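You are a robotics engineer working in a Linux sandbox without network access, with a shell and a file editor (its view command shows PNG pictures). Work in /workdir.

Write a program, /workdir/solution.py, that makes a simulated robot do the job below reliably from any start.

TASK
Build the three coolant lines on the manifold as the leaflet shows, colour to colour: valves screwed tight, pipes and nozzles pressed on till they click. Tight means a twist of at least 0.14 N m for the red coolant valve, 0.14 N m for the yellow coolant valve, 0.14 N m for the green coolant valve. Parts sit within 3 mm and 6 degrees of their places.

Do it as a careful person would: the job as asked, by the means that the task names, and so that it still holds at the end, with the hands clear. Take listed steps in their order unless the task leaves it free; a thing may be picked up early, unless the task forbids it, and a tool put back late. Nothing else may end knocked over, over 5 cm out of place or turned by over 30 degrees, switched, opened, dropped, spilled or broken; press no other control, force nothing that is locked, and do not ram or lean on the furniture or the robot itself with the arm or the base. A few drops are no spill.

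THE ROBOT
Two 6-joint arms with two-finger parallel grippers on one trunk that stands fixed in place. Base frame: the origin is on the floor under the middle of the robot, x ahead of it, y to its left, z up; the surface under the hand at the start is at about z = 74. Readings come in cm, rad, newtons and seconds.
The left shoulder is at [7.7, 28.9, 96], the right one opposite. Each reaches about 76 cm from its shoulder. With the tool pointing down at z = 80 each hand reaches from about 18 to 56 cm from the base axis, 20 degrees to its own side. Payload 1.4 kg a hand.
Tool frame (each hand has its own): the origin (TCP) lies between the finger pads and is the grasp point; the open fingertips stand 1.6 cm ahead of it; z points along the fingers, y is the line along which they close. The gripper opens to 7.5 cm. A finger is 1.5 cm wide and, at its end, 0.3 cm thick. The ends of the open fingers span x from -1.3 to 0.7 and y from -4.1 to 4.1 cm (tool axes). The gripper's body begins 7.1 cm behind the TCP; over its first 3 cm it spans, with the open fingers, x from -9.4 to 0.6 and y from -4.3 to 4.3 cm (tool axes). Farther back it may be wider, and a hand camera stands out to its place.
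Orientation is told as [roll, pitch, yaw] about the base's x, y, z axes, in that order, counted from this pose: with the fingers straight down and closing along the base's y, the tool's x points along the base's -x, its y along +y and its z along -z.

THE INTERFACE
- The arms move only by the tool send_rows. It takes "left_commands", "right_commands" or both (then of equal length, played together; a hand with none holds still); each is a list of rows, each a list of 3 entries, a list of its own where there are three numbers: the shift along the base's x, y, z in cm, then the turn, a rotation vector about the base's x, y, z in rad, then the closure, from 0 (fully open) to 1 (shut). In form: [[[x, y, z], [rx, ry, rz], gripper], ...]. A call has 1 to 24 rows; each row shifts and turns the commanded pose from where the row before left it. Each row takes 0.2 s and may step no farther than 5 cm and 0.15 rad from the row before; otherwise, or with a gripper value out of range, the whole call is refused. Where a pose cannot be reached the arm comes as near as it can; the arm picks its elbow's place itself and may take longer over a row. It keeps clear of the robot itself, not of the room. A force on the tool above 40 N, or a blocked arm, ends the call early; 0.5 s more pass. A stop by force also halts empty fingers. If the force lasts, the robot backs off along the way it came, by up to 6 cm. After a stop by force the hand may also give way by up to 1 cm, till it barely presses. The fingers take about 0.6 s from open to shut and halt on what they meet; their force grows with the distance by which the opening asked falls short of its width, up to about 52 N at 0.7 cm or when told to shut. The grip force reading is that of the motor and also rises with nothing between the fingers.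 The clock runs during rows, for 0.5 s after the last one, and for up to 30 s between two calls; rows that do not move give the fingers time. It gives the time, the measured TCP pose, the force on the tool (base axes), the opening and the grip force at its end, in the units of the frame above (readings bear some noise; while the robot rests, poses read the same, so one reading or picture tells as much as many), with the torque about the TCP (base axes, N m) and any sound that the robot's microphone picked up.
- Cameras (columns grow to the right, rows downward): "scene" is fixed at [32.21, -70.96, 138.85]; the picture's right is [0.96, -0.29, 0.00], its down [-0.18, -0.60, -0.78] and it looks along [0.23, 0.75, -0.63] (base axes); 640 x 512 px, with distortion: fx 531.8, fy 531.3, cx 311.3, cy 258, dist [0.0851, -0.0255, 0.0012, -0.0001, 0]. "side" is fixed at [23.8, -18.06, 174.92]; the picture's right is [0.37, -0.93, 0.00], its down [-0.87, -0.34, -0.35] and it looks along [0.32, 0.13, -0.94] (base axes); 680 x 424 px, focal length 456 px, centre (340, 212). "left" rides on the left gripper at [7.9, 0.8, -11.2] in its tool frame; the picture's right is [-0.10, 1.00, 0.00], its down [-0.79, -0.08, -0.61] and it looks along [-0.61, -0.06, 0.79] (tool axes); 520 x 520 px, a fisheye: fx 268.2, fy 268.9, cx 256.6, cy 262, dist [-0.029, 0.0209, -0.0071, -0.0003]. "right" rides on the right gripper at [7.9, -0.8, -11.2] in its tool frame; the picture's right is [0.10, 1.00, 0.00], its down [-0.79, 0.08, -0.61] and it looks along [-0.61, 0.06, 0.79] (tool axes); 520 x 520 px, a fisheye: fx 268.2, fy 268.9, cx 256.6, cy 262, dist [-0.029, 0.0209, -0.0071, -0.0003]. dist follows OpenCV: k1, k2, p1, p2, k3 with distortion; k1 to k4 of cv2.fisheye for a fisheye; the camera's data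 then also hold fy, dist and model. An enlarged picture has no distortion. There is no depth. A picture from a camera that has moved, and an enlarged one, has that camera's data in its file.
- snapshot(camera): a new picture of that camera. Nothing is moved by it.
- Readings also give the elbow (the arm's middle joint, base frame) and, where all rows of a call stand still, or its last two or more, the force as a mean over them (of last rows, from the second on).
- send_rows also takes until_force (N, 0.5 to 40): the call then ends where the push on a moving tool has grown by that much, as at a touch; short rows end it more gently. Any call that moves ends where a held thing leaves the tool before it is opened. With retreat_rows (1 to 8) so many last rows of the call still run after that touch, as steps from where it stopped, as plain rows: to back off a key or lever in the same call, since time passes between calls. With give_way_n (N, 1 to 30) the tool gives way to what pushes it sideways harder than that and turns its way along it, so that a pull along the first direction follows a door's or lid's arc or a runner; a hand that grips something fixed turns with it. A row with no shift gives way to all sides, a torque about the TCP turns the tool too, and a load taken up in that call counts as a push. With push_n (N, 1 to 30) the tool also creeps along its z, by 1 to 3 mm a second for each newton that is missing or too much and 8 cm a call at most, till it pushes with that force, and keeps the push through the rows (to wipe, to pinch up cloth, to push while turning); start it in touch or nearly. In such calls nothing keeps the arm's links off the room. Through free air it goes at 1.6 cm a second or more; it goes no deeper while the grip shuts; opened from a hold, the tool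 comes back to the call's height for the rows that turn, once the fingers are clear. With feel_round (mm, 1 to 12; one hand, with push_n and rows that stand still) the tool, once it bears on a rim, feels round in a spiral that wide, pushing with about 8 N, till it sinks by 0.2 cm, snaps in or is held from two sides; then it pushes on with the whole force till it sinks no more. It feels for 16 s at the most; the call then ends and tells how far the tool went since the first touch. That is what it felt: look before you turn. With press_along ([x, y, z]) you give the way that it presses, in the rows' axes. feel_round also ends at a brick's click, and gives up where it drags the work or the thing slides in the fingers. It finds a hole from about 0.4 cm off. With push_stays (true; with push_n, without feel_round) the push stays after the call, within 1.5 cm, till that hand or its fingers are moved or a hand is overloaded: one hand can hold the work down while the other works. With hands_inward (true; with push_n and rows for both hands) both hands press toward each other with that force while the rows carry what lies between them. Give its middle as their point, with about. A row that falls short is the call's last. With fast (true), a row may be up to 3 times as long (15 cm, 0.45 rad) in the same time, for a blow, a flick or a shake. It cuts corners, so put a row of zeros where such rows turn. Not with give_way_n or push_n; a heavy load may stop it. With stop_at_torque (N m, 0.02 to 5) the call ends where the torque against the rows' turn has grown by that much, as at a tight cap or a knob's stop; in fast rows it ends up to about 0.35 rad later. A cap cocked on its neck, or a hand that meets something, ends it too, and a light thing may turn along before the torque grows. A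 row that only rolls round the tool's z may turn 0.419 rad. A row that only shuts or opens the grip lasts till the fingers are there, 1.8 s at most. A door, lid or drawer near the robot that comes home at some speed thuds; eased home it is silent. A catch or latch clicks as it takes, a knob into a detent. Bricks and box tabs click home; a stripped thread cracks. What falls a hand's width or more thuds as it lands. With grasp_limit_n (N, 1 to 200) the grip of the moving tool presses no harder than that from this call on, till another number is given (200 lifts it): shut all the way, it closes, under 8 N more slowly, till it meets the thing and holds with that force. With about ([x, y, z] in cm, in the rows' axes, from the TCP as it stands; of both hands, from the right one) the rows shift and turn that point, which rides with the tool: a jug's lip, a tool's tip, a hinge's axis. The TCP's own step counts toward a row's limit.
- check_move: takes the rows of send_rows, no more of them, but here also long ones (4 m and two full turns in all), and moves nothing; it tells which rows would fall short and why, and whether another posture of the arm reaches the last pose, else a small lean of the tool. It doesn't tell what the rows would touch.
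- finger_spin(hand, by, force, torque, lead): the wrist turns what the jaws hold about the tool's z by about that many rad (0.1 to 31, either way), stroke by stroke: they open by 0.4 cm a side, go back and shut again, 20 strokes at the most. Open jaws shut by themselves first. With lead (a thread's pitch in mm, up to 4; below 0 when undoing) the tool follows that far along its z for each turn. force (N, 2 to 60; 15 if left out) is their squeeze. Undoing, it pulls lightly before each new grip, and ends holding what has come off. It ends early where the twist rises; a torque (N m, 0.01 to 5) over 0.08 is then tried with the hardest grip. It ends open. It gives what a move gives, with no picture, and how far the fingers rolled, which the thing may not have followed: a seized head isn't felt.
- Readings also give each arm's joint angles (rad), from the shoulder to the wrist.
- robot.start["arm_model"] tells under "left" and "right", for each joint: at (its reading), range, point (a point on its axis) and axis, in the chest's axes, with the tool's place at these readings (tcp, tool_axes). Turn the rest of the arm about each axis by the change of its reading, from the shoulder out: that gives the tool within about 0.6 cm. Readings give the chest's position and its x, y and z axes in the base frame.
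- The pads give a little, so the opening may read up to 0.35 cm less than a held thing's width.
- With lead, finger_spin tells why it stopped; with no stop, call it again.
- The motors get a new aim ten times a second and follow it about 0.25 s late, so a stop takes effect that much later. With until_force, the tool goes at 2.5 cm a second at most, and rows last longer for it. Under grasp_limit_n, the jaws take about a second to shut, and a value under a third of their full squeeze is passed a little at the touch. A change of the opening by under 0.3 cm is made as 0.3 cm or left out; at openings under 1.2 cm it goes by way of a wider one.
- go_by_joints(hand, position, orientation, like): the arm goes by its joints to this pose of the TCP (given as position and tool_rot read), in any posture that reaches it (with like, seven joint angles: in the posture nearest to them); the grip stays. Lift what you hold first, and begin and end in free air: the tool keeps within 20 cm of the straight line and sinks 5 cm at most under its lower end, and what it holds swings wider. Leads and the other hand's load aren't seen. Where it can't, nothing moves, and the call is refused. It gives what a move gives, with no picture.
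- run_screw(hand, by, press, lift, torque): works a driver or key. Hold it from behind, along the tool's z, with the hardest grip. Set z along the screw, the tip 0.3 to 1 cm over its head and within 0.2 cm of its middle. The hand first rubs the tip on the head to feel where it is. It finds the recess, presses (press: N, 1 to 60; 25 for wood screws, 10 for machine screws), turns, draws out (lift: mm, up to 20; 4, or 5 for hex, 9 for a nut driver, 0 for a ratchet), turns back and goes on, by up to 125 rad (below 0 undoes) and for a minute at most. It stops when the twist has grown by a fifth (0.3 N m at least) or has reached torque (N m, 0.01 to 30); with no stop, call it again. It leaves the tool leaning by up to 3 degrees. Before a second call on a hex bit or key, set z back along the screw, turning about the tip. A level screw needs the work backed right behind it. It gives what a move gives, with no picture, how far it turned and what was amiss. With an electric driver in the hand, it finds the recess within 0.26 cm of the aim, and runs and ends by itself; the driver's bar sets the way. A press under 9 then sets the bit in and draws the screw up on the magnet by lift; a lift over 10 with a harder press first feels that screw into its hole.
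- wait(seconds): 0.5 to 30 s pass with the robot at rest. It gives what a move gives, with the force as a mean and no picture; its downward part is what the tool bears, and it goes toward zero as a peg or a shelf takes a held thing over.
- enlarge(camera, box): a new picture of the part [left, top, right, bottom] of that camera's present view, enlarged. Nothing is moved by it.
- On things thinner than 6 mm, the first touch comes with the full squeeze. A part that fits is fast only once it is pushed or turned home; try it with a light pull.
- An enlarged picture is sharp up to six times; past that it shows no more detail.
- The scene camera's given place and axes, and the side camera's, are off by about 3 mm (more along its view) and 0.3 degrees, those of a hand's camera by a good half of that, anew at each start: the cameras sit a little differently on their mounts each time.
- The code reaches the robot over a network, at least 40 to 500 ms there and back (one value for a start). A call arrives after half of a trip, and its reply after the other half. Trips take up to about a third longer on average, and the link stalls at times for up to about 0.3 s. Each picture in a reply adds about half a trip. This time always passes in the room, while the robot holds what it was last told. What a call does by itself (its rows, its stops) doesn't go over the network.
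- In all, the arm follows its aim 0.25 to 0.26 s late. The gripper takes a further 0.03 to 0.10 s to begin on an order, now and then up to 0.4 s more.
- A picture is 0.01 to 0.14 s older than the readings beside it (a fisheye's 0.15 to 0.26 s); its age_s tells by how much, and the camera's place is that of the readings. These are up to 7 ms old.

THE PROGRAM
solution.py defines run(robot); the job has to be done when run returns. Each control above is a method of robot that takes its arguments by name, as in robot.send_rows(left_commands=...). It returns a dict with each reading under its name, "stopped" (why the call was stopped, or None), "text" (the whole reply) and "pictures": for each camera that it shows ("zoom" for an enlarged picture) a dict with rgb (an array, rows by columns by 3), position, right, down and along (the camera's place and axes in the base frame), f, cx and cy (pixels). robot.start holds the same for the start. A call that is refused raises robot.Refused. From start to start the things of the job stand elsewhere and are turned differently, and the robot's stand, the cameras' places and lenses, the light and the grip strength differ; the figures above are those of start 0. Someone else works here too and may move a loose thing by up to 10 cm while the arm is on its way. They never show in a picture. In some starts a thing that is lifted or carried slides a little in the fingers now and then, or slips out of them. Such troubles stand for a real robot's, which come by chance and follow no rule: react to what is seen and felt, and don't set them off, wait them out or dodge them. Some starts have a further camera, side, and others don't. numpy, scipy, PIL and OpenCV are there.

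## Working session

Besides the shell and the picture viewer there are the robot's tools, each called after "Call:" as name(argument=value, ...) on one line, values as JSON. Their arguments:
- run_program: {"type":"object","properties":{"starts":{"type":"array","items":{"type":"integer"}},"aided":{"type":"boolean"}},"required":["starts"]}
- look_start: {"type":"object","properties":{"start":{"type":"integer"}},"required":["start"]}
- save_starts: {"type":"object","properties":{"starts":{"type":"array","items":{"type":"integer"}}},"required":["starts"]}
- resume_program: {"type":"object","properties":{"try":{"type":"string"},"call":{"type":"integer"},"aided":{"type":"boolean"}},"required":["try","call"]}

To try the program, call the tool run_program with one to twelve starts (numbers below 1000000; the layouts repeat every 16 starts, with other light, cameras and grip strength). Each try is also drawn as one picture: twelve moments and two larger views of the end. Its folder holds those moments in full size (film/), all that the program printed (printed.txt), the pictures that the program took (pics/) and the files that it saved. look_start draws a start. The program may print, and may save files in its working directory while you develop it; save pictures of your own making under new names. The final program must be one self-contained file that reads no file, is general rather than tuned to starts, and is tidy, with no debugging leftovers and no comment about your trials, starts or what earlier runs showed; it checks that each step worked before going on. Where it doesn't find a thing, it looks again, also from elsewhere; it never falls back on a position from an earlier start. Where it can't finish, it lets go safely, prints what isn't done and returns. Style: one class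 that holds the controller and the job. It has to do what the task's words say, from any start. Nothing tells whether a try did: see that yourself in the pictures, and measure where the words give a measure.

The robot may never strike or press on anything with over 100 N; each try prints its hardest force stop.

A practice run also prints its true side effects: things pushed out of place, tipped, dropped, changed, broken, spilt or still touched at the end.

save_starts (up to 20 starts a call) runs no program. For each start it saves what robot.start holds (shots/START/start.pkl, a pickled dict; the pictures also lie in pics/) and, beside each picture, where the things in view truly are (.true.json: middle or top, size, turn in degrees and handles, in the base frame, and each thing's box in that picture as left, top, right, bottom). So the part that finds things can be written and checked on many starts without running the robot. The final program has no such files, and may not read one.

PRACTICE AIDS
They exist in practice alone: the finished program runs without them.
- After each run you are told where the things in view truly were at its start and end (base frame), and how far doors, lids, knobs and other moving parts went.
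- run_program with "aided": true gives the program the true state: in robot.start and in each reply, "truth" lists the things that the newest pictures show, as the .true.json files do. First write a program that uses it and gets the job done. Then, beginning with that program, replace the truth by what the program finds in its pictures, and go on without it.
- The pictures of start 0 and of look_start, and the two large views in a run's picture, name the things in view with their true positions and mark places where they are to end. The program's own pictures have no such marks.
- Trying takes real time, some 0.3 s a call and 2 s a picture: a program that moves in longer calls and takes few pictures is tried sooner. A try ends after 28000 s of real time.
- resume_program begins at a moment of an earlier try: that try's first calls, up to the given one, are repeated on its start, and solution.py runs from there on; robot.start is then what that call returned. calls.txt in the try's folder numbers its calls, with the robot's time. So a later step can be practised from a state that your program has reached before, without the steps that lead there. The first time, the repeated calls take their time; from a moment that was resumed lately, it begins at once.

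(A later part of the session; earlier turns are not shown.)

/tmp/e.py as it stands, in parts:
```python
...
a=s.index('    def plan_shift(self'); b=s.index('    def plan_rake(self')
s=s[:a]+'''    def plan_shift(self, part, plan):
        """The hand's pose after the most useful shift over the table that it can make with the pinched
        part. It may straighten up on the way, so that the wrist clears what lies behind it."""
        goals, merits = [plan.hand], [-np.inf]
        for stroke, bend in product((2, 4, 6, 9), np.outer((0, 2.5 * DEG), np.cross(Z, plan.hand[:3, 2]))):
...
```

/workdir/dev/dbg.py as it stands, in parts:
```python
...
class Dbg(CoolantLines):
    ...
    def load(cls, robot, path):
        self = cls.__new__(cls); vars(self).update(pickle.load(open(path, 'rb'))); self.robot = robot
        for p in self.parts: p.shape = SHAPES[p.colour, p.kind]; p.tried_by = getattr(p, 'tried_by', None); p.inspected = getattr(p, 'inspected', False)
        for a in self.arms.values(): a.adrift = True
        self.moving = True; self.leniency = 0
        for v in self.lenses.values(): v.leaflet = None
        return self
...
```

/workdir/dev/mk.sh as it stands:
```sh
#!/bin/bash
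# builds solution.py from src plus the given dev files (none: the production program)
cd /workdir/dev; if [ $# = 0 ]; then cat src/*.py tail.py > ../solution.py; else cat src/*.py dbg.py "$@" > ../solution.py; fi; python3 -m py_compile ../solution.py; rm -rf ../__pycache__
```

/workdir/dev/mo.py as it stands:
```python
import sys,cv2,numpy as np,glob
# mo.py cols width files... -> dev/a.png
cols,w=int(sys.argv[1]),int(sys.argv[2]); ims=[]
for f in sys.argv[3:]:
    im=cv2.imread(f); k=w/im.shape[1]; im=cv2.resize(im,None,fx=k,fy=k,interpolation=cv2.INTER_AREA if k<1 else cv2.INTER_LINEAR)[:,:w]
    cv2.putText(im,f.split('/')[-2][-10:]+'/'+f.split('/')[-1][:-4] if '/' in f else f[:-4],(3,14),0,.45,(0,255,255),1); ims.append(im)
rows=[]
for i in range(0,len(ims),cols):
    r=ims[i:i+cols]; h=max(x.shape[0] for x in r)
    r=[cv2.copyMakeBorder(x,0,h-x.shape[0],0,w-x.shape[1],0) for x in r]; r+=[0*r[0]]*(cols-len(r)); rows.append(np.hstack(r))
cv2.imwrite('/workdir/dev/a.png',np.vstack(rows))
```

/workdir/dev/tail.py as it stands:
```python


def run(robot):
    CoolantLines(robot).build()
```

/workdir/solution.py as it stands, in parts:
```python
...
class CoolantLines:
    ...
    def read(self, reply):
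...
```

```bash
cd /workdir; for s in 243 275 291 323; do echo == $s; grep -E "leaflet|PICK|DRAG|RAKE|dragged|raked|TROUBLE|PUT|STOP|shut" runs/070_start$s/log.txt | cut -c1-200; done; python3 dev/mo.py 4 480 $(for s in 243 275 291 323; do ls runs/070_start$s/film/11_*; done)
```

```text
== 243
 123.5 leaflet [16.5  0.   0. ] 1.2499999999999998
 123.5 DRAG green valve [28.38 28.04  1.35] head -131 slope 1 sc 0.91 len 0 right cost 6.8 open 5.5 w 3.7 foot [-1.75  1.42  3.25] slant -43 lean 56 q [ 0. 82. 37. 13. 27. -2.]
 174.0 shut 2.35
 185.5 dragged green valve [19.17 28.12  1.59] head -133 slope -1 sc 0.81
 185.5 PICK green valve [19.17 28.12  1.59] head -133 slope -1 sc 0.81 len 0 right cost 2.8 open 5.0 w 3.2 foot [-0.42  0.44  0.65] slant -50 lean 41 q [-1. 73. 47. 21. -2. -3.]
 221.0 shut 2.55
 231.9   call 151 send_rows STOP stopped in row 12 (right hand): the held thing left the tool; the commanded pose is now the measured one ['stopped in row 12 (right hand): the held thing left the tool
 231.9 TROUBLE green valve RuntimeError('it slipped out of the fingers')
 242.5 PICK green valve [-18.76  27.74   1.16] head -103 slope 1 sc 0.90 len 0 right cost 1.5 open 5.0 w 3.2 foot [-1.5  -0.44  0.7 ] slant -90 lean 1 q [36. 62. 61. 60. -0.  4.]
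 283.4 shut 3.3
 306.2 PUT green valve [ 11.95 -35.98   1.75] head 60 slope 0 sc 0.91
== 275
 110.8 leaflet [16.75 -0.25  0.  ] 1.2499999999999998
 110.8 DRAG green valve [28.3  28.08  1.57] head -131 slope 1 sc 0.91 len 0 right cost 4.6 open 5.7 w 3.9 foot [-1.42  1.59  3.03] slant -41 lean 55 q [ 0. 82. 34. 16. 26.  5.]
 153.7 shut 3.24
 163.9 dragged green valve [19.14 28.54  1.49] head -151 slope 0 sc 0.83
 163.9 PICK green valve [19.14 28.54  1.49] head -151 slope 0 sc 0.83 len 0 right cost 1.8 open 5.0 w 3.2 foot [-2.3   0.44  2.63] slant -50 lean 40 q [ 1. 67. 58. 18. 11. 13.]
 191.0 shut 3.17
 202.5   call 145 send_rows STOP stopped in row 23 (right hand): the held thing left the tool; the commanded pose is now the measured one ['stopped in row 23 (right hand): the held thing left the tool
 202.5 TROUBLE green valve RuntimeError('it slipped out of the fingers')
== 291
 108.2 leaflet [16.5 -0.5  0. ] 1.2499999999999998
 108.2 DRAG green valve [28.41 28.11  1.47] head -131 slope 1 sc 0.92 len 0 right cost 3.7 open 5.8 w 4.0 foot [-1.4   1.88  2.92] slant -38 lean 54 q [-1. 83. 32. 19. 27. 16.]
 147.8 shut 2.52
 158.2 dragged green valve [20.4  26.38  1.45] head -166 slope 1 sc 0.84
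 158.2 PICK green valve [20.4  26.38  1.45] head -166 slope 1 sc 0.84 len 0 right cost 3.6 open 4.1 w 2.3 foot [-4.29  0.    3.53] slant -60 lean 29 q [ 1. 72. 41. 43. 15. 28.]
 189.5 shut 1.44
 208.2 PUT green valve [-27.13  15.16   1.58] head -0 slope -1 sc 0.86
== 323
 127.5 leaflet [16.5  -0.25  0.  ] 1.2499999999999998
 127.5 DRAG green valve [28.39 28.09  1.46] head -131 slope 1 sc 0.91 len 0 right cost 4.7 open 5.8 w 4.0 foot [-1.3   1.9   2.89] slant -38 lean 54 q [-0. 85. 29. 20. 28. 16.]
 175.2 shut 3.28
 187.0 dragged green valve [19.7  28.3   1.35] head -153 slope -0 sc 0.87
 187.0 PICK green valve [19.7  28.3   1.35] head -153 slope -0 sc 0.87 len 0 right cost 2.1 open 5.0 w 3.2 foot [-1.15  0.44  1.66] slant -50 lean 40 q [ 0. 71. 50. 22. 12. 13.]
 222.8 shut 3.26
 248.1 PUT green valve [  6.15 -44.99   1.97] head 45 slope -0 sc 0.87
```

View /workdir/dev/a.png

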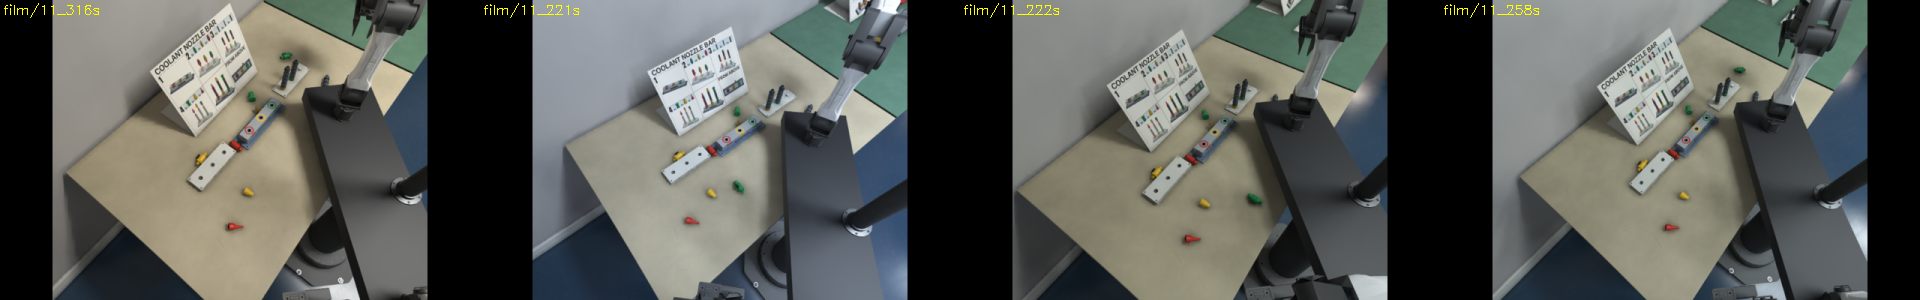

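```bash
cd /workdir/dev; ./mk.sh; cp -r src src_071; cp ../solution.py solution_071.py; python3 -m pyflakes ../solution.py 2>&1 | head; python3 - <<'E'
import re,ast,collections
s=open('/workdir/solution.py').read(); t=ast.parse(s)
names=[n.name for n in ast.walk(t) if isinstance(n,ast.FunctionDef)]
for n in t.body:
    if isinstance(n,ast.Assign):
        for x in ast.walk(n.targets[0]):
            if isinstance(x,ast.Name): names.append(x.id)
    if isinstance(n,(ast.Import,ast.ImportFrom)): names+= [a.asname or a.name for a in n.names]
print([n for n in names if len(re.findall(r'\b'+n+r'\b',s))<2], max(map(len,s.split('\n'))), len(s.split('\n')))
print(re.findall(r'open\(|pickle|truth|imwrite',s))
E
```

```text
python3.13: No module named pyflakes
['__init__'] 120 2237
[]
```

Call:
run_program(starts=[348,349,350,351,352,353,354,355,356,357,358,359])

```text
start 348: the program ran to its end; ended at 1804 s after 1330 calls; force stops 0; side effects: none; picture: runs/071_start348/film.png
truly, at the start (base frame, cm): red coolant valve middle [47.3, 15.4, 75.5], turned -23.0 degrees; short jointed pipe middle [38.2, -35.5, 75.2], turned 160.0 degrees; red needle nozzle middle [58.9, 36.0, 74.9], turned -19.0 degrees; yellow coolant valve middle [76.2, 13.9, 75.2], turned 80.0 degrees; long jointed pipe middle [52.5, -27.4, 81.1], turned -90.0 degrees; yellow wide nozzle middle [40.0, 29.0, 75.1], turned 119.0 degrees; green coolant valve middle [62.4, 2.2, 75.2], turned 132.0 degrees; medium jointed pipe middle [52.5, -34.0, 80.1], turned -90.0 degrees; green shower nozzle middle [59.1, -15.4, 75.4], turned 14.0 degrees
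truly, at the end (base frame, cm): red coolant valve middle [49.6, 0.0, 79.9], turned -89.0 degrees; short jointed pipe middle [50.0, 0.0, 85.8], turned -142.0 degrees; red needle nozzle middle [50.0, 0.0, 91.3], turned 127.0 degrees; yellow coolant valve middle [80.7, 12.5, 75.5], turned -132.0 degrees; long jointed pipe middle [52.5, -27.4, 81.1], turned -90.0 degrees; yellow wide nozzle middle [40.0, 29.0, 75.1], turned 119.0 degrees; green coolant valve middle [49.9, -14.7, 79.9], turned -161.0 degrees; medium jointed pipe middle [50.0, -15.0, 86.8], turned -132.0 degrees; green shower nozzle middle [50.0, -15.0, 92.7], turned 170.0 degrees
The green valve: it can not be gripped as it lies.
The yellow valve: the fingers missed it.
The yellow valve: the fingers missed it.
The yellow valve: it could not be laid handily.
The yellow valve: no hand can get at it.
The yellow valve: no hand can get at it.
The yellow valve: no hand can get at it.
The yellow valve: no hand can get at it.
The yellow valve: no hand can get at it.
The yellow valve: no hand can get at it.
The yellow valve: no hand can get at it.
The yellow valve: no hand can get at it.
The yellow valve: no hand can get at it.
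Not done: the yellow valve is not mounted.
Not done: the yellow pipe is not mounted.
Not done: the yellow nozzle is not mounted.

start 349: the program ran to its end; ended at 1687 s after 1474 calls; force stops 0; side effects: none; picture: runs/071_start349/film.png
truly, at the start (base frame, cm): red coolant valve middle [54.0, 32.6, 75.2], turned -147.0 degrees; short jointed pipe middle [42.9, -44.1, 75.2], turned -52.0 degrees; red needle nozzle middle [58.1, 3.2, 74.9], turned 61.0 degrees; yellow coolant valve middle [77.4, 21.8, 75.2], turned 176.0 degrees; long jointed pipe middle [52.5, -27.4, 81.1], turned -90.0 degrees; yellow wide nozzle middle [32.9, 7.5, 75.1], turned 2.0 degrees; green coolant valve middle [47.7, 22.8, 75.5], turned 169.0 degrees; medium jointed pipe middle [52.5, -34.0, 80.1], turned -90.0 degrees; green shower nozzle middle [61.7, -15.8, 75.4], turned 98.0 degrees
truly, at the end (base frame, cm): red coolant valve middle [50.3, 0.3, 79.9], turned 138.0 degrees; short jointed pipe middle [50.0, 0.0, 85.8], turned -144.0 degrees; red needle nozzle middle [50.0, 0.0, 91.3], turned -161.0 degrees; yellow coolant valve middle [50.1, -7.9, 79.9], turned 21.0 degrees; long jointed pipe middle [50.0, -7.5, 87.8], turned -103.0 degrees; yellow wide nozzle middle [50.0, -7.5, 94.6], turned -177.0 degrees; green coolant valve middle [49.9, -14.7, 79.9], turned -160.0 degrees; medium jointed pipe middle [50.0, -15.0, 86.8], turned 142.0 degrees; green shower nozzle middle [50.0, -15.0, 92.7], turned 135.0 degrees
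The yellow valve: it can not be gripped as it lies.
The yellow valve: it slipped out of the fingers.
The green pipe: it slipped out of the fingers.

start 350: the program ran to its end; ended at 2150 s after 1400 calls; force stops 0; side effects: none; picture: runs/071_start350/film.png
truly, at the start (base frame, cm): red coolant valve middle [63.9, 44.7, 75.2], turned -128.0 degrees; short jointed pipe middle [32.6, -34.1, 75.2], turned 134.0 degrees; red needle nozzle middle [42.6, 23.5, 74.9], turned -122.0 degrees; yellow coolant valve middle [69.0, 32.5, 75.2], turned -21.0 degrees; long jointed pipe middle [52.5, -17.4, 81.1], turned -90.0 degrees; yellow wide nozzle middle [68.0, 24.9, 75.1], turned -38.0 degrees; green coolant valve middle [50.6, 40.5, 75.4], turned 90.0 degrees; medium jointed pipe middle [52.5, -24.0, 80.1], turned -90.0 degrees; green shower nozzle middle [57.4, 18.8, 75.4], turned -126.0 degrees
truly, at the end (base frame, cm): red coolant valve middle [50.1, 10.3, 79.9], turned 159.0 degrees; short jointed pipe middle [50.0, 10.0, 85.8], turned -121.0 degrees; red needle nozzle middle [50.0, 10.0, 91.4], turned 178.0 degrees; yellow coolant valve middle [50.1, 2.8, 79.9], turned 158.0 degrees; long jointed pipe middle [50.0, 2.5, 87.8], turned -106.0 degrees; yellow wide nozzle middle [50.0, 2.5, 94.5], turned 105.0 degrees; green coolant valve middle [49.9, -4.7, 79.9], turned -161.0 degrees; medium jointed pipe middle [50.0, -5.0, 86.8], turned -141.0 degrees; green shower nozzle middle [50.0, -5.0, 92.8], turned -163.0 degrees
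The green nozzle: it is no longer where it was seen.
The green nozzle: it slipped out of the fingers.

start 351: the program ran to its end; ended at 1729 s after 1293 calls; force stops 0; side effects: none; picture: runs/071_start351/film.png
truly, at the start (base frame, cm): red coolant valve middle [58.4, -8.5, 75.2], turned -152.0 degrees; short jointed pipe middle [59.2, -28.1, 75.2], turned -94.0 degrees; red needle nozzle middle [57.2, 13.2, 74.9], turned -103.0 degrees; yellow coolant valve middle [46.8, 16.9, 75.2], turned -19.0 degrees; long jointed pipe middle [52.5, -27.4, 81.1], turned -90.0 degrees; yellow wide nozzle middle [45.6, 30.9, 75.1], turned 92.0 degrees; green coolant valve middle [58.3, 24.4, 75.2], turned 165.0 degrees; medium jointed pipe middle [52.5, -34.0, 80.1], turned -90.0 degrees; green shower nozzle middle [56.8, -19.0, 75.3], turned 32.0 degrees
truly, at the end (base frame, cm): red coolant valve middle [49.8, 0.3, 79.9], turned -151.0 degrees; short jointed pipe middle [50.0, 0.0, 85.8], turned -159.0 degrees; red needle nozzle middle [50.0, -0.1, 91.4], turned 85.0 degrees; yellow coolant valve middle [49.9, -7.2, 79.9], turned -161.0 degrees; long jointed pipe middle [50.0, -7.5, 87.8], turned -118.0 degrees; yellow wide nozzle middle [50.0, -7.5, 94.5], turned 158.0 degrees; green coolant valve middle [49.9, -14.6, 79.9], turned -172.0 degrees; medium jointed pipe middle [50.0, -15.0, 86.8], turned -125.0 degrees; green shower nozzle middle [50.1, -15.0, 92.8], turned 117.0 degrees

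start 352: the program ran to its end; ended at 1534 s after 1160 calls; force stops 1, the hardest at 43 N; side effects: none; picture: runs/071_start352/film.png
truly, at the start (base frame, cm): red coolant valve middle [71.9, 25.8, 75.2], turned 127.0 degrees; short jointed pipe middle [39.1, -28.8, 75.2], turned -160.0 degrees; red needle nozzle middle [57.2, 4.9, 74.9], turned 101.0 degrees; yellow coolant valve middle [55.7, 37.3, 75.2], turned 11.0 degrees; long jointed pipe middle [52.5, -27.4, 81.1], turned -90.0 degrees; yellow wide nozzle middle [37.1, 2.6, 75.1], turned 126.0 degrees; green coolant valve middle [49.8, 6.7, 75.2], turned -82.0 degrees; medium jointed pipe middle [52.5, -34.0, 80.1], turned -90.0 degrees; green shower nozzle middle [35.9, 9.2, 75.4], turned -53.0 degrees
truly, at the end (base frame, cm): red coolant valve middle [50.3, 0.2, 79.9], turned 124.0 degrees; short jointed pipe middle [50.0, 0.0, 85.8], turned 147.0 degrees; red needle nozzle middle [50.0, 0.0, 91.3], turned -153.0 degrees; yellow coolant valve middle [50.1, -7.2, 79.9], turned 169.0 degrees; long jointed pipe middle [50.0, -7.5, 87.8], turned -103.0 degrees; yellow wide nozzle middle [50.0, -7.5, 94.5], turned -153.0 degrees; green coolant valve middle [50.4, -15.0, 79.9], turned 98.0 degrees; medium jointed pipe middle [50.0, -15.0, 86.8], turned -116.0 degrees; green shower nozzle middle [50.0, -15.0, 92.8], turned -168.0 degrees

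start 353: the program ran to its end; ended at 1630 s after 1288 calls; force stops 0; side effects: none; picture: runs/071_start353/film.png
truly, at the start (base frame, cm): red coolant valve middle [68.0, 19.4, 75.2], turned -136.0 degrees; short jointed pipe middle [31.3, -21.7, 75.2], turned 72.0 degrees; red needle nozzle middle [48.1, 26.3, 74.9], turned 126.0 degrees; yellow coolant valve middle [60.4, -13.8, 75.2], turned 179.0 degrees; long jointed pipe middle [52.5, -27.4, 81.1], turned -90.0 degrees; yellow wide nozzle middle [55.9, 30.4, 75.1], turned 10.0 degrees; green coolant valve middle [36.7, 9.3, 75.2], turned -12.0 degrees; medium jointed pipe middle [52.5, -34.0, 80.1], turned -90.0 degrees; green shower nozzle middle [58.4, -0.1, 75.4], turned -80.0 degrees
truly, at the end (base frame, cm): red coolant valve middle [49.8, 0.3, 79.9], turned -151.0 degrees; short jointed pipe middle [50.0, 0.0, 85.8], turned -131.0 degrees; red needle nozzle middle [50.0, 0.0, 91.3], turned -81.0 degrees; yellow coolant valve middle [49.9, -7.2, 79.9], turned -162.0 degrees; long jointed pipe middle [50.0, -7.5, 87.8], turned -126.0 degrees; yellow wide nozzle middle [50.0, -7.5, 94.6], turned 131.0 degrees; green coolant valve middle [50.3, -14.8, 79.9], turned 130.0 degrees; medium jointed pipe middle [50.0, -15.0, 86.8], turned -133.0 degrees; green shower nozzle middle [50.0, -15.0, 92.7], turned 178.0 degrees
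The yellow valve: the fingers missed it.

start 354: the program ran to its end; ended at 1761 s after 1257 calls; force stops 0; side effects: none; picture: runs/071_start354/film.png
truly, at the start (base frame, cm): red coolant valve middle [46.0, 13.0, 75.2], turned 141.0 degrees; short jointed pipe middle [58.6, -22.0, 75.2], turned -162.0 degrees; red needle nozzle middle [57.5, -15.4, 74.9], turned -58.0 degrees; yellow coolant valve middle [52.7, 6.3, 75.6], turned 133.0 degrees; long jointed pipe middle [52.5, -27.4, 81.1], turned -90.0 degrees; yellow wide nozzle middle [39.7, 20.0, 75.1], turned -32.0 degrees; green coolant valve middle [40.3, -2.2, 75.2], turned 10.0 degrees; medium jointed pipe middle [52.5, -34.0, 80.1], turned -90.0 degrees; green shower nozzle middle [61.2, 22.4, 75.4], turned 179.0 degrees
truly, at the end (base frame, cm): red coolant valve middle [50.2, 0.3, 79.9], turned 150.0 degrees; short jointed pipe middle [50.0, 0.0, 85.8], turned -177.0 degrees; red needle nozzle middle [50.0, 0.0, 91.3], turned -107.0 degrees; yellow coolant valve middle [49.8, -7.2, 79.9], turned -151.0 degrees; long jointed pipe middle [50.0, -7.5, 87.8], turned -122.0 degrees; yellow wide nozzle middle [50.0, -7.5, 94.6], turned 142.0 degrees; green coolant valve middle [49.9, -14.7, 79.9], turned -161.0 degrees; medium jointed pipe middle [50.0, -15.0, 86.8], turned -131.0 degrees; green shower nozzle middle [50.0, -15.0, 92.7], turned 145.0 degrees

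start 355: the program ran to its end; ended at 1773 s after 1376 calls; force stops 0; side effects: none; picture: runs/071_start355/film.png
truly, at the start (base frame, cm): red coolant valve middle [44.3, -27.6, 75.2], turned -139.0 degrees; short jointed pipe middle [2.7, -53.1, 75.2], turned -112.0 degrees; red needle nozzle middle [48.1, 2.9, 74.9], turned 111.0 degrees; yellow coolant valve middle [58.3, -23.6, 75.2], turned -40.0 degrees; long jointed pipe middle [21.3, -53.0, 81.1], turned -135.0 degrees; yellow wide nozzle middle [42.4, -8.3, 75.1], turned 145.0 degrees; green coolant valve middle [73.6, -37.7, 75.2], turned -85.0 degrees; medium jointed pipe middle [16.6, -57.6, 80.1], turned -135.0 degrees; green shower nozzle middle [35.3, -49.9, 75.4], turned -88.0 degrees; leaflet middle [52.1, -55.4, 87.3], turned -134.0 degrees
truly, at the end (base frame, cm): red coolant valve middle [39.2, -31.6, 79.9], turned 135.0 degrees; short jointed pipe middle [38.9, -31.8, 85.8], turned 125.0 degrees; red needle nozzle middle [38.9, -31.8, 91.4], turned 129.0 degrees; yellow coolant valve middle [33.9, -37.0, 79.9], turned 112.0 degrees; long jointed pipe middle [33.6, -37.1, 87.8], turned -103.0 degrees; yellow wide nozzle middle [33.6, -37.1, 94.6], turned 120.0 degrees; green coolant valve middle [28.6, -42.5, 79.9], turned 75.0 degrees; medium jointed pipe middle [28.3, -42.4, 86.8], turned 145.0 degrees; green shower nozzle middle [28.3, -42.4, 92.8], turned 105.0 degrees

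start 356: the program ran to its end; ended at 2043 s after 1601 calls; force stops 0; side effects: none; picture: runs/071_start356/film.png
truly, at the start (base frame, cm): red coolant valve middle [71.9, 13.1, 75.2], turned 18.0 degrees; short jointed pipe middle [45.0, -58.7, 75.2], turned 107.0 degrees; red needle nozzle middle [64.0, -6.8, 74.9], turned 94.0 degrees; yellow coolant valve middle [43.7, -25.2, 75.2], turned 163.0 degrees; long jointed pipe middle [52.5, -32.4, 81.1], turned -90.0 degrees; yellow wide nozzle middle [55.6, -11.0, 75.1], turned 177.0 degrees; green coolant valve middle [54.9, 32.1, 75.2], turned 31.0 degrees; medium jointed pipe middle [52.5, -39.0, 80.1], turned -90.0 degrees; green shower nozzle middle [43.8, -11.7, 75.4], turned 62.0 degrees
truly, at the end (base frame, cm): red coolant valve middle [50.2, -4.7, 79.9], turned 139.0 degrees; short jointed pipe middle [50.0, -5.0, 85.8], turned -160.0 degrees; red needle nozzle middle [50.0, -5.0, 91.3], turned 173.0 degrees; yellow coolant valve middle [49.9, -12.1, 79.9], turned -162.0 degrees; long jointed pipe middle [50.0, -12.5, 87.8], turned -65.0 degrees; yellow wide nozzle middle [50.0, -12.5, 94.6], turned -44.0 degrees; green coolant valve middle [50.3, -19.8, 79.9], turned 128.0 degrees; medium jointed pipe middle [50.0, -20.0, 86.8], turned -128.0 degrees; green shower nozzle middle [50.0, -20.0, 92.8], turned 153.0 degrees
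The yellow valve: it is no longer where it was seen.
The red nozzle: it slipped out of the fingers.
The red nozzle: it can not be mounted with this grip.
The yellow nozzle: it slipped out of the fingers.
The yellow nozzle: it slipped out of the fingers.
The yellow nozzle: it slipped out of the fingers.

start 357: the program ran to its end; ended at 1772 s after 1295 calls; force stops 0; side effects: none; picture: runs/071_start357/film.png
truly, at the start (base frame, cm): red coolant valve middle [52.7, 12.7, 77.5], turned 162.0 degrees; short jointed pipe middle [61.7, -31.5, 75.2], turned -148.0 degrees; red needle nozzle middle [63.7, -8.0, 74.9], turned 69.0 degrees; yellow coolant valve middle [39.8, 11.2, 75.2], turned 149.0 degrees; long jointed pipe middle [52.5, -27.4, 81.1], turned -90.0 degrees; yellow wide nozzle middle [56.3, -8.8, 75.1], turned -19.0 degrees; green coolant valve middle [46.6, 21.8, 75.2], turned 54.0 degrees; medium jointed pipe middle [52.5, -34.0, 80.1], turned -90.0 degrees; green shower nozzle middle [61.3, 19.5, 75.4], turned -162.0 degrees
truly, at the end (base frame, cm): red coolant valve middle [50.2, 0.3, 79.9], turned 151.0 degrees; short jointed pipe middle [50.0, 0.0, 85.8], turned -124.0 degrees; red needle nozzle middle [50.0, 0.0, 91.3], turned 178.0 degrees; yellow coolant valve middle [50.1, -7.2, 79.9], turned 158.0 degrees; long jointed pipe middle [50.0, -7.5, 87.8], turned -120.0 degrees; yellow wide nozzle middle [50.0, -7.5, 94.5], turned 152.0 degrees; green coolant valve middle [50.3, -14.8, 79.9], turned 124.0 degrees; medium jointed pipe middle [50.0, -15.0, 86.8], turned -137.0 degrees; green shower nozzle middle [50.0, -15.0, 92.7], turned 153.0 degrees

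start 358: the program ran to its end; ended at 2028 s after 1260 calls; force stops 0; side effects: none; picture: runs/071_start358/film.png
truly, at the start (base frame, cm): red coolant valve middle [64.4, 19.3, 75.2], turned -129.0 degrees; short jointed pipe middle [58.9, -30.3, 75.2], turned -55.0 degrees; red needle nozzle middle [57.2, -24.6, 74.9], turned -6.0 degrees; yellow coolant valve middle [43.7, -10.7, 75.5], turned 169.0 degrees; long jointed pipe middle [52.5, -37.4, 81.1], turned -90.0 degrees; yellow wide nozzle middle [57.5, -19.1, 75.1], turned -132.0 degrees; green coolant valve middle [36.2, 15.5, 75.2], turned 121.0 degrees; medium jointed pipe middle [52.5, -44.0, 80.1], turned -90.0 degrees; green shower nozzle middle [46.6, -0.3, 75.4], turned -131.0 degrees
truly, at the end (base frame, cm): red coolant valve middle [50.2, -9.7, 79.9], turned 139.0 degrees; short jointed pipe middle [50.0, -10.0, 85.8], turned -155.0 degrees; red needle nozzle middle [50.0, -10.0, 91.3], turned -156.0 degrees; yellow coolant valve middle [49.6, -17.5, 79.9], turned -99.0 degrees; long jointed pipe middle [50.0, -17.5, 87.8], turned -134.0 degrees; yellow wide nozzle middle [50.0, -17.5, 94.5], turned -175.0 degrees; green coolant valve middle [50.2, -24.7, 79.9], turned 151.0 degrees; medium jointed pipe middle [50.0, -25.0, 86.8], turned -135.0 degrees; green shower nozzle middle [50.0, -25.0, 92.7], turned 144.0 degrees
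The red nozzle: it can not be gripped as it lies.

start 359: the program ran to its end; ended at 1962 s after 1527 calls; force stops 0; side effects: none; picture: runs/071_start359/film.png
truly, at the start (base frame, cm): red coolant valve middle [55.0, 7.3, 75.5], turned 74.0 degrees; short jointed pipe middle [47.2, -31.1, 75.6], turned 106.0 degrees; red needle nozzle middle [34.9, 18.5, 74.9], turned -122.0 degrees; yellow coolant valve middle [79.3, 23.5, 75.2], turned -13.0 degrees; long jointed pipe middle [52.5, -27.4, 81.1], turned -90.0 degrees; yellow wide nozzle middle [68.0, 26.2, 75.1], turned -76.0 degrees; green coolant valve middle [68.6, 17.7, 75.2], turned -120.0 degrees; medium jointed pipe middle [52.5, -34.0, 80.1], turned -90.0 degrees; green shower nozzle middle [58.5, 24.9, 75.4], turned -128.0 degrees
truly, at the end (base frame, cm): red coolant valve middle [49.6, 0.1, 79.9], turned -107.0 degrees; short jointed pipe middle [50.0, 0.0, 85.8], turned -121.0 degrees; red needle nozzle middle [50.0, 0.0, 91.4], turned 149.0 degrees; yellow coolant valve middle [50.1, -7.2, 79.9], turned 170.0 degrees; long jointed pipe middle [50.0, -7.5, 87.8], turned -114.0 degrees; yellow wide nozzle middle [50.0, -7.5, 94.5], turned -127.0 degrees; green coolant valve middle [50.4, -15.0, 79.9], turned 99.0 degrees; medium jointed pipe middle [50.0, -15.0, 86.8], turned -133.0 degrees; green shower nozzle middle [50.0, -15.0, 92.8], turned 148.0 degrees
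The green nozzle: it has been moved.
The yellow nozzle: it can not be gripped as it lies.
The yellow valve: it is no longer where it was seen.
The yellow nozzle: it can not be gripped as it lies.
The green nozzle: it is not seen in the fingers.
```

```bash
cd /workdir; python3 dev/mo.py 4 480 $(for s in $(seq 348 359); do ls runs/071_start$s/film/11_*; done); ls runs/071_start348/pics | wc -l
```

```text
994
```

View /workdir/dev/a.png

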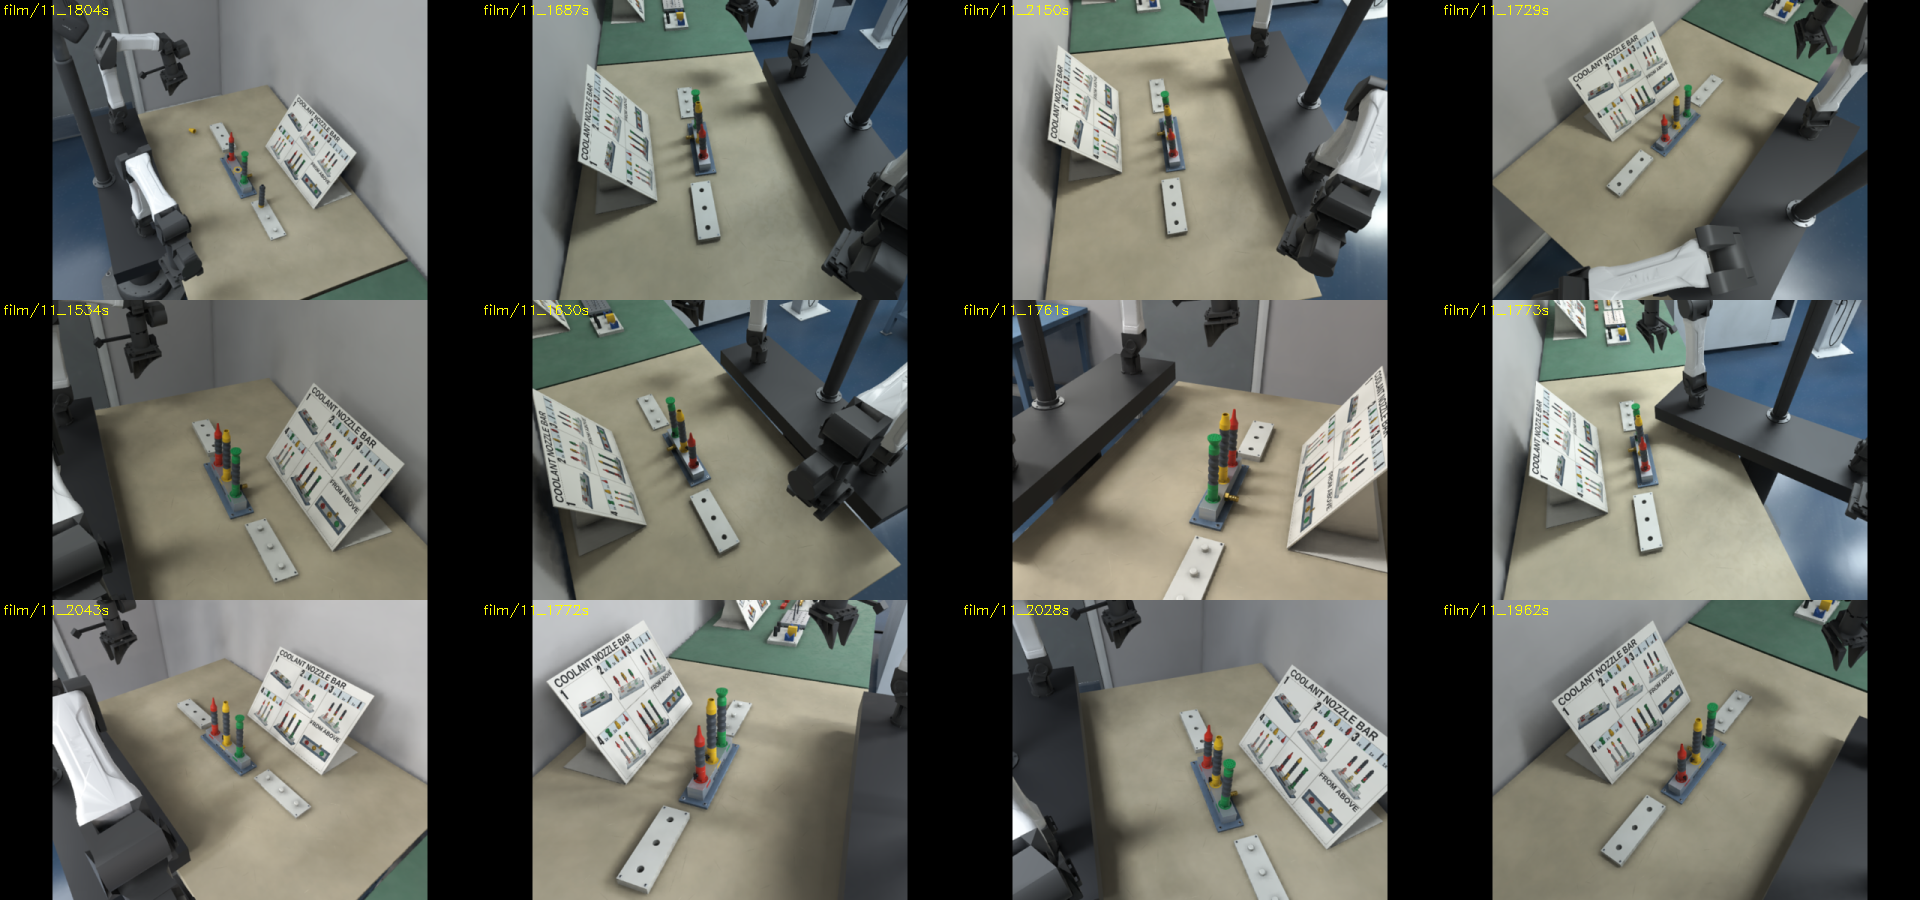

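View /workdir/runs/071_start348/film.png

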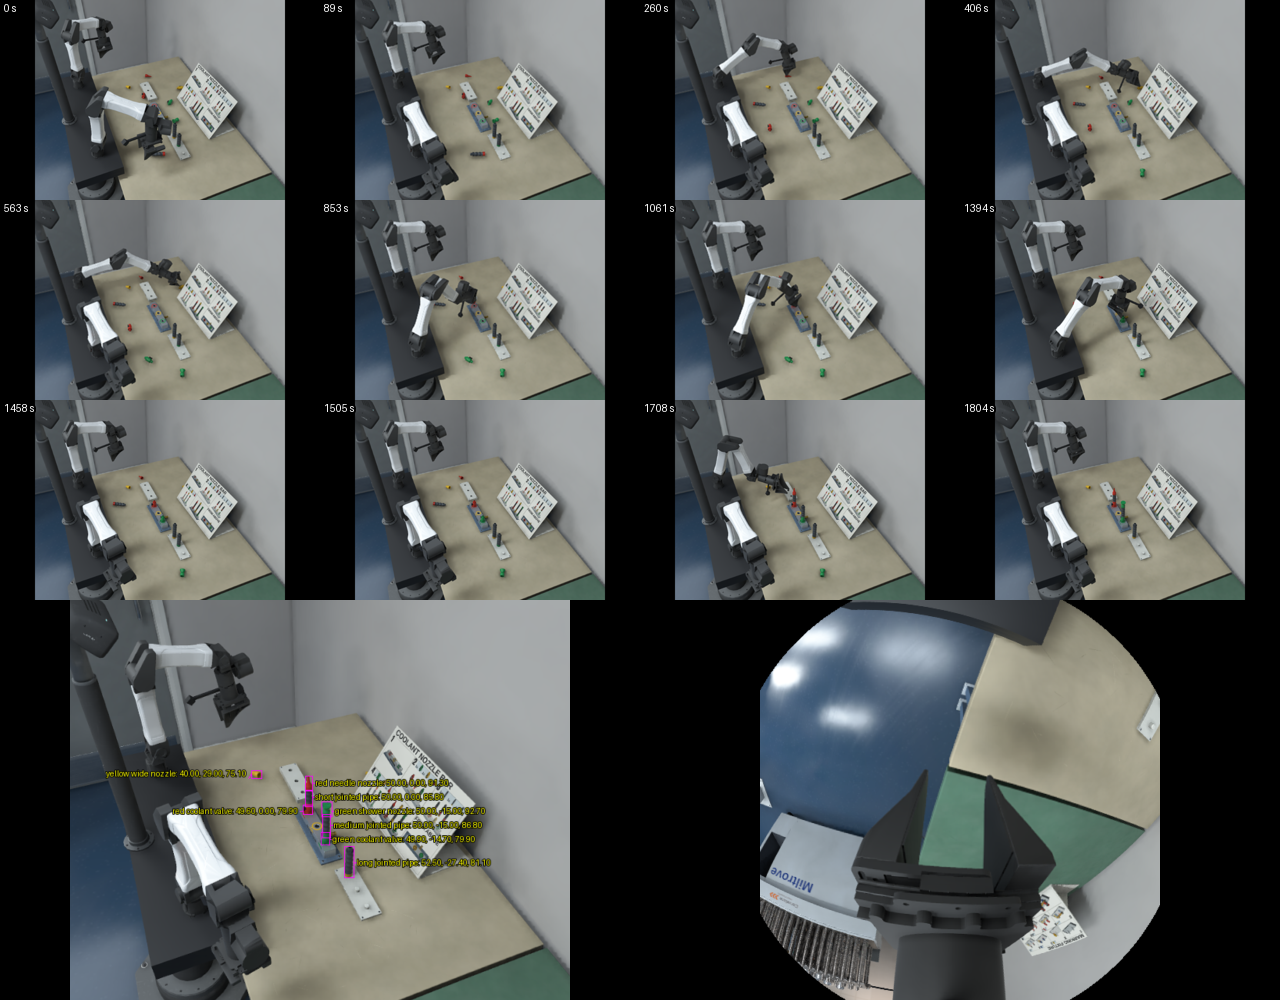

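```bash
cd /workdir; cp dev/solution_071.py /tmp/safe.py; python3 - <<'E'
import json,glob,os
for f in sorted(glob.glob('runs/071_start348/pics/*_left.json')):
    d=json.load(open(f))
    if d['position'][0]>52: print(os.path.basename(f), [round(x,1) for x in d['position']], d.get('time_s'))
E
```

```text
1032_left.json [66.3, 3.6, 81.2] None
1046_left.json [65.3, 9.1, 82.2] None
1070_left.json [74.3, 27.7, 81.5] None
1084_left.json [72.9, 26.4, 83.0] None
1238_left.json [55.2, 33.5, 94.5] None
1244_left.json [54.6, 33.0, 91.9] None
1257_left.json [54.6, 33.3, 92.5] None
308_left.json [64.5, 9.2, 90.9] None
325_left.json [61.2, 10.2, 81.6] None
331_left.json [60.3, 12.0, 78.6] None
447_left.json [62.4, 10.7, 81.6] None
453_left.json [62.5, 9.1, 78.1] None
486_left.json [66.8, 0.9, 79.6] None
497_left.json [65.1, 6.3, 80.2] None
510_left.json [66.7, 1.8, 80.9] None
523_left.json [65.6, 7.4, 82.0] None
537_left.json [72.0, 22.7, 79.3] None
547_left.json [70.5, 28.0, 80.3] None
560_left.json [74.6, 22.5, 85.0] None
573_left.json [74.5, 23.7, 86.7] None
585_left.json [72.3, 22.8, 80.3] None
594_left.json [69.4, 27.6, 81.5] None
607_left.json [68.7, 3.3, 85.6] None
617_left.json [68.2, 4.7, 85.8] None
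629_left.json [67.2, 8.6, 80.1] None
639_left.json [66.0, 7.7, 81.2] None
```

```bash
cd /workdir; P=runs/071_start348/pics; python3 dev/mo.py 5 384 $(for n in 447 453 486 497 510 523 537 547 560 573 585 594 607 617 629 639 1032 1046 1070 1084; do echo $P/${n}_left.png; done); ls $P | awk -F_ '$1>=440 && $1<=500' | grep png | tr '\n' ' '; sed -n 440,500p runs/071_start348/calls.txt | tr '\n' ';'
```

```text
445_zoom.png 446_zoom.png 447_left.png 448_zoom.png 451_zoom.png 452_zoom.png 453_left.png 454_zoom.png 474_side.png 475_zoom.png 476_zoom.png 477_scene.png 484_zoom.png 485_zoom.png 486_left.png 487_zoom.png 495_zoom.png 496_zoom.png 497_left.png 498_zoom.png 499_side.png 440 592.6 s wait;441 593.5 s go_by_joints;442 597.8 s send_rows;443 598.9 s send_rows;444 600.1 s wait;445 600.2 s enlarge;446 600.6 s enlarge;447 600.9 s snapshot;448 601.3 s enlarge;449 603.5 s send_rows;450 604.4 s send_rows;451 605.3 s send_rows;452 606.7 s send_rows;453 611.2 s send_rows;454 613.1 s send_rows;455 614.3 s wait;456 614.5 s enlarge;457 614.9 s enlarge;458 615.2 s snapshot;459 615.8 s enlarge;460 621.4 s snapshot;461 622.4 s snapshot;462 624.7 s send_rows;463 625.9 s wait;464 626.7 s go_by_joints;465 628.9 s send_rows;466 630.5 s send_rows;467 631.7 s wait;468 631.8 s enlarge;469 632.1 s enlarge;470 632.4 s snapshot;471 632.8 s enlarge;472 634.9 s send_rows;473 635.8 s send_rows;474 636.7 s send_rows;475 637.8 s send_rows;476 638.7 s send_rows;477 640.4 s send_rows;478 645.0 s send_rows;479 646.9 s send_rows;480 648.1 s wait;481 648.2 s enlarge;482 648.5 s enlarge;483 648.8 s snapshot;484 649.4 s enlarge;485 655.2 s snapshot;486 656.4 s snapshot;487 659.5 s send_rows;488 660.7 s wait;489 661.6 s go_by_joints;490 667.2 s send_rows;491 669.9 s send_rows;492 671.0 s send_rows;493 672.3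 s wait;494 672.4 s enlarge;495 672.7 s enlarge;496 673.0 s snapshot;497 673.6 s enlarge;498 675.8 s send_rows;499 676.7 s send_rows;500 678.3 s send_rows;
```

View /workdir/dev/a.png

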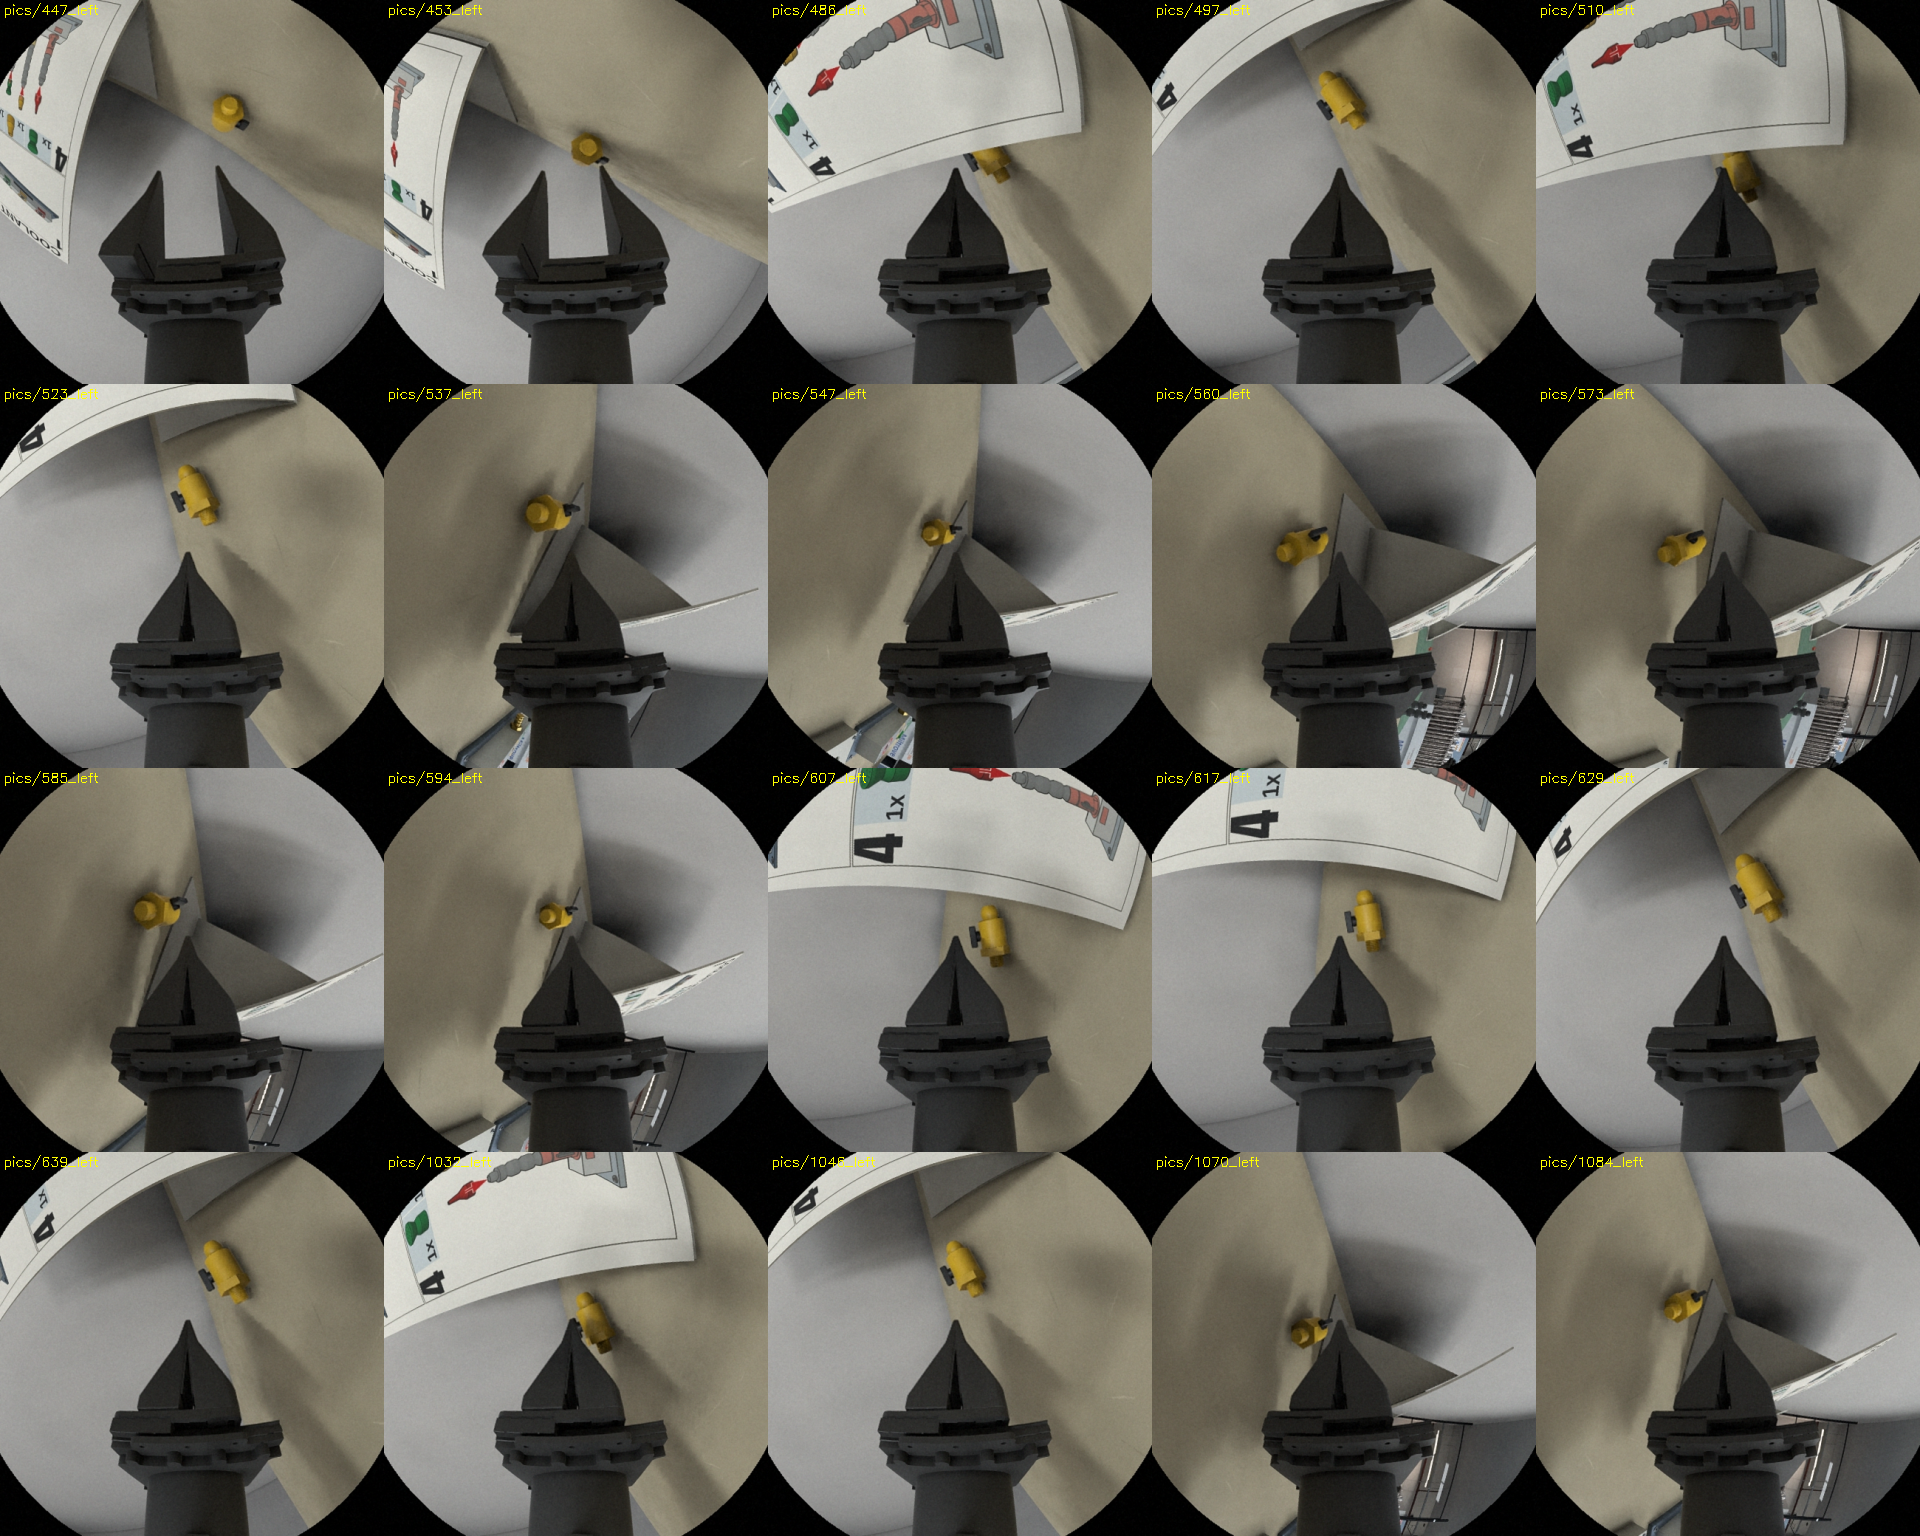

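```bash
cd /workdir; P=runs/071_start348/pics; ls $P | awk -F_ '$1>=318 && $1<=345' | grep png | tr '\n' ' '; python3 dev/mo.py 4 480 $(for n in 323_zoom 324_zoom 325_left 326_zoom 329_zoom 330_zoom 331_left 332_zoom 445_zoom 446_zoom 448_zoom 454_zoom; do echo $P/$n.png; done)
```

```text
323_zoom.png 324_zoom.png 325_left.png 326_zoom.png 329_zoom.png 330_zoom.png 331_left.png 332_zoom.png 
```

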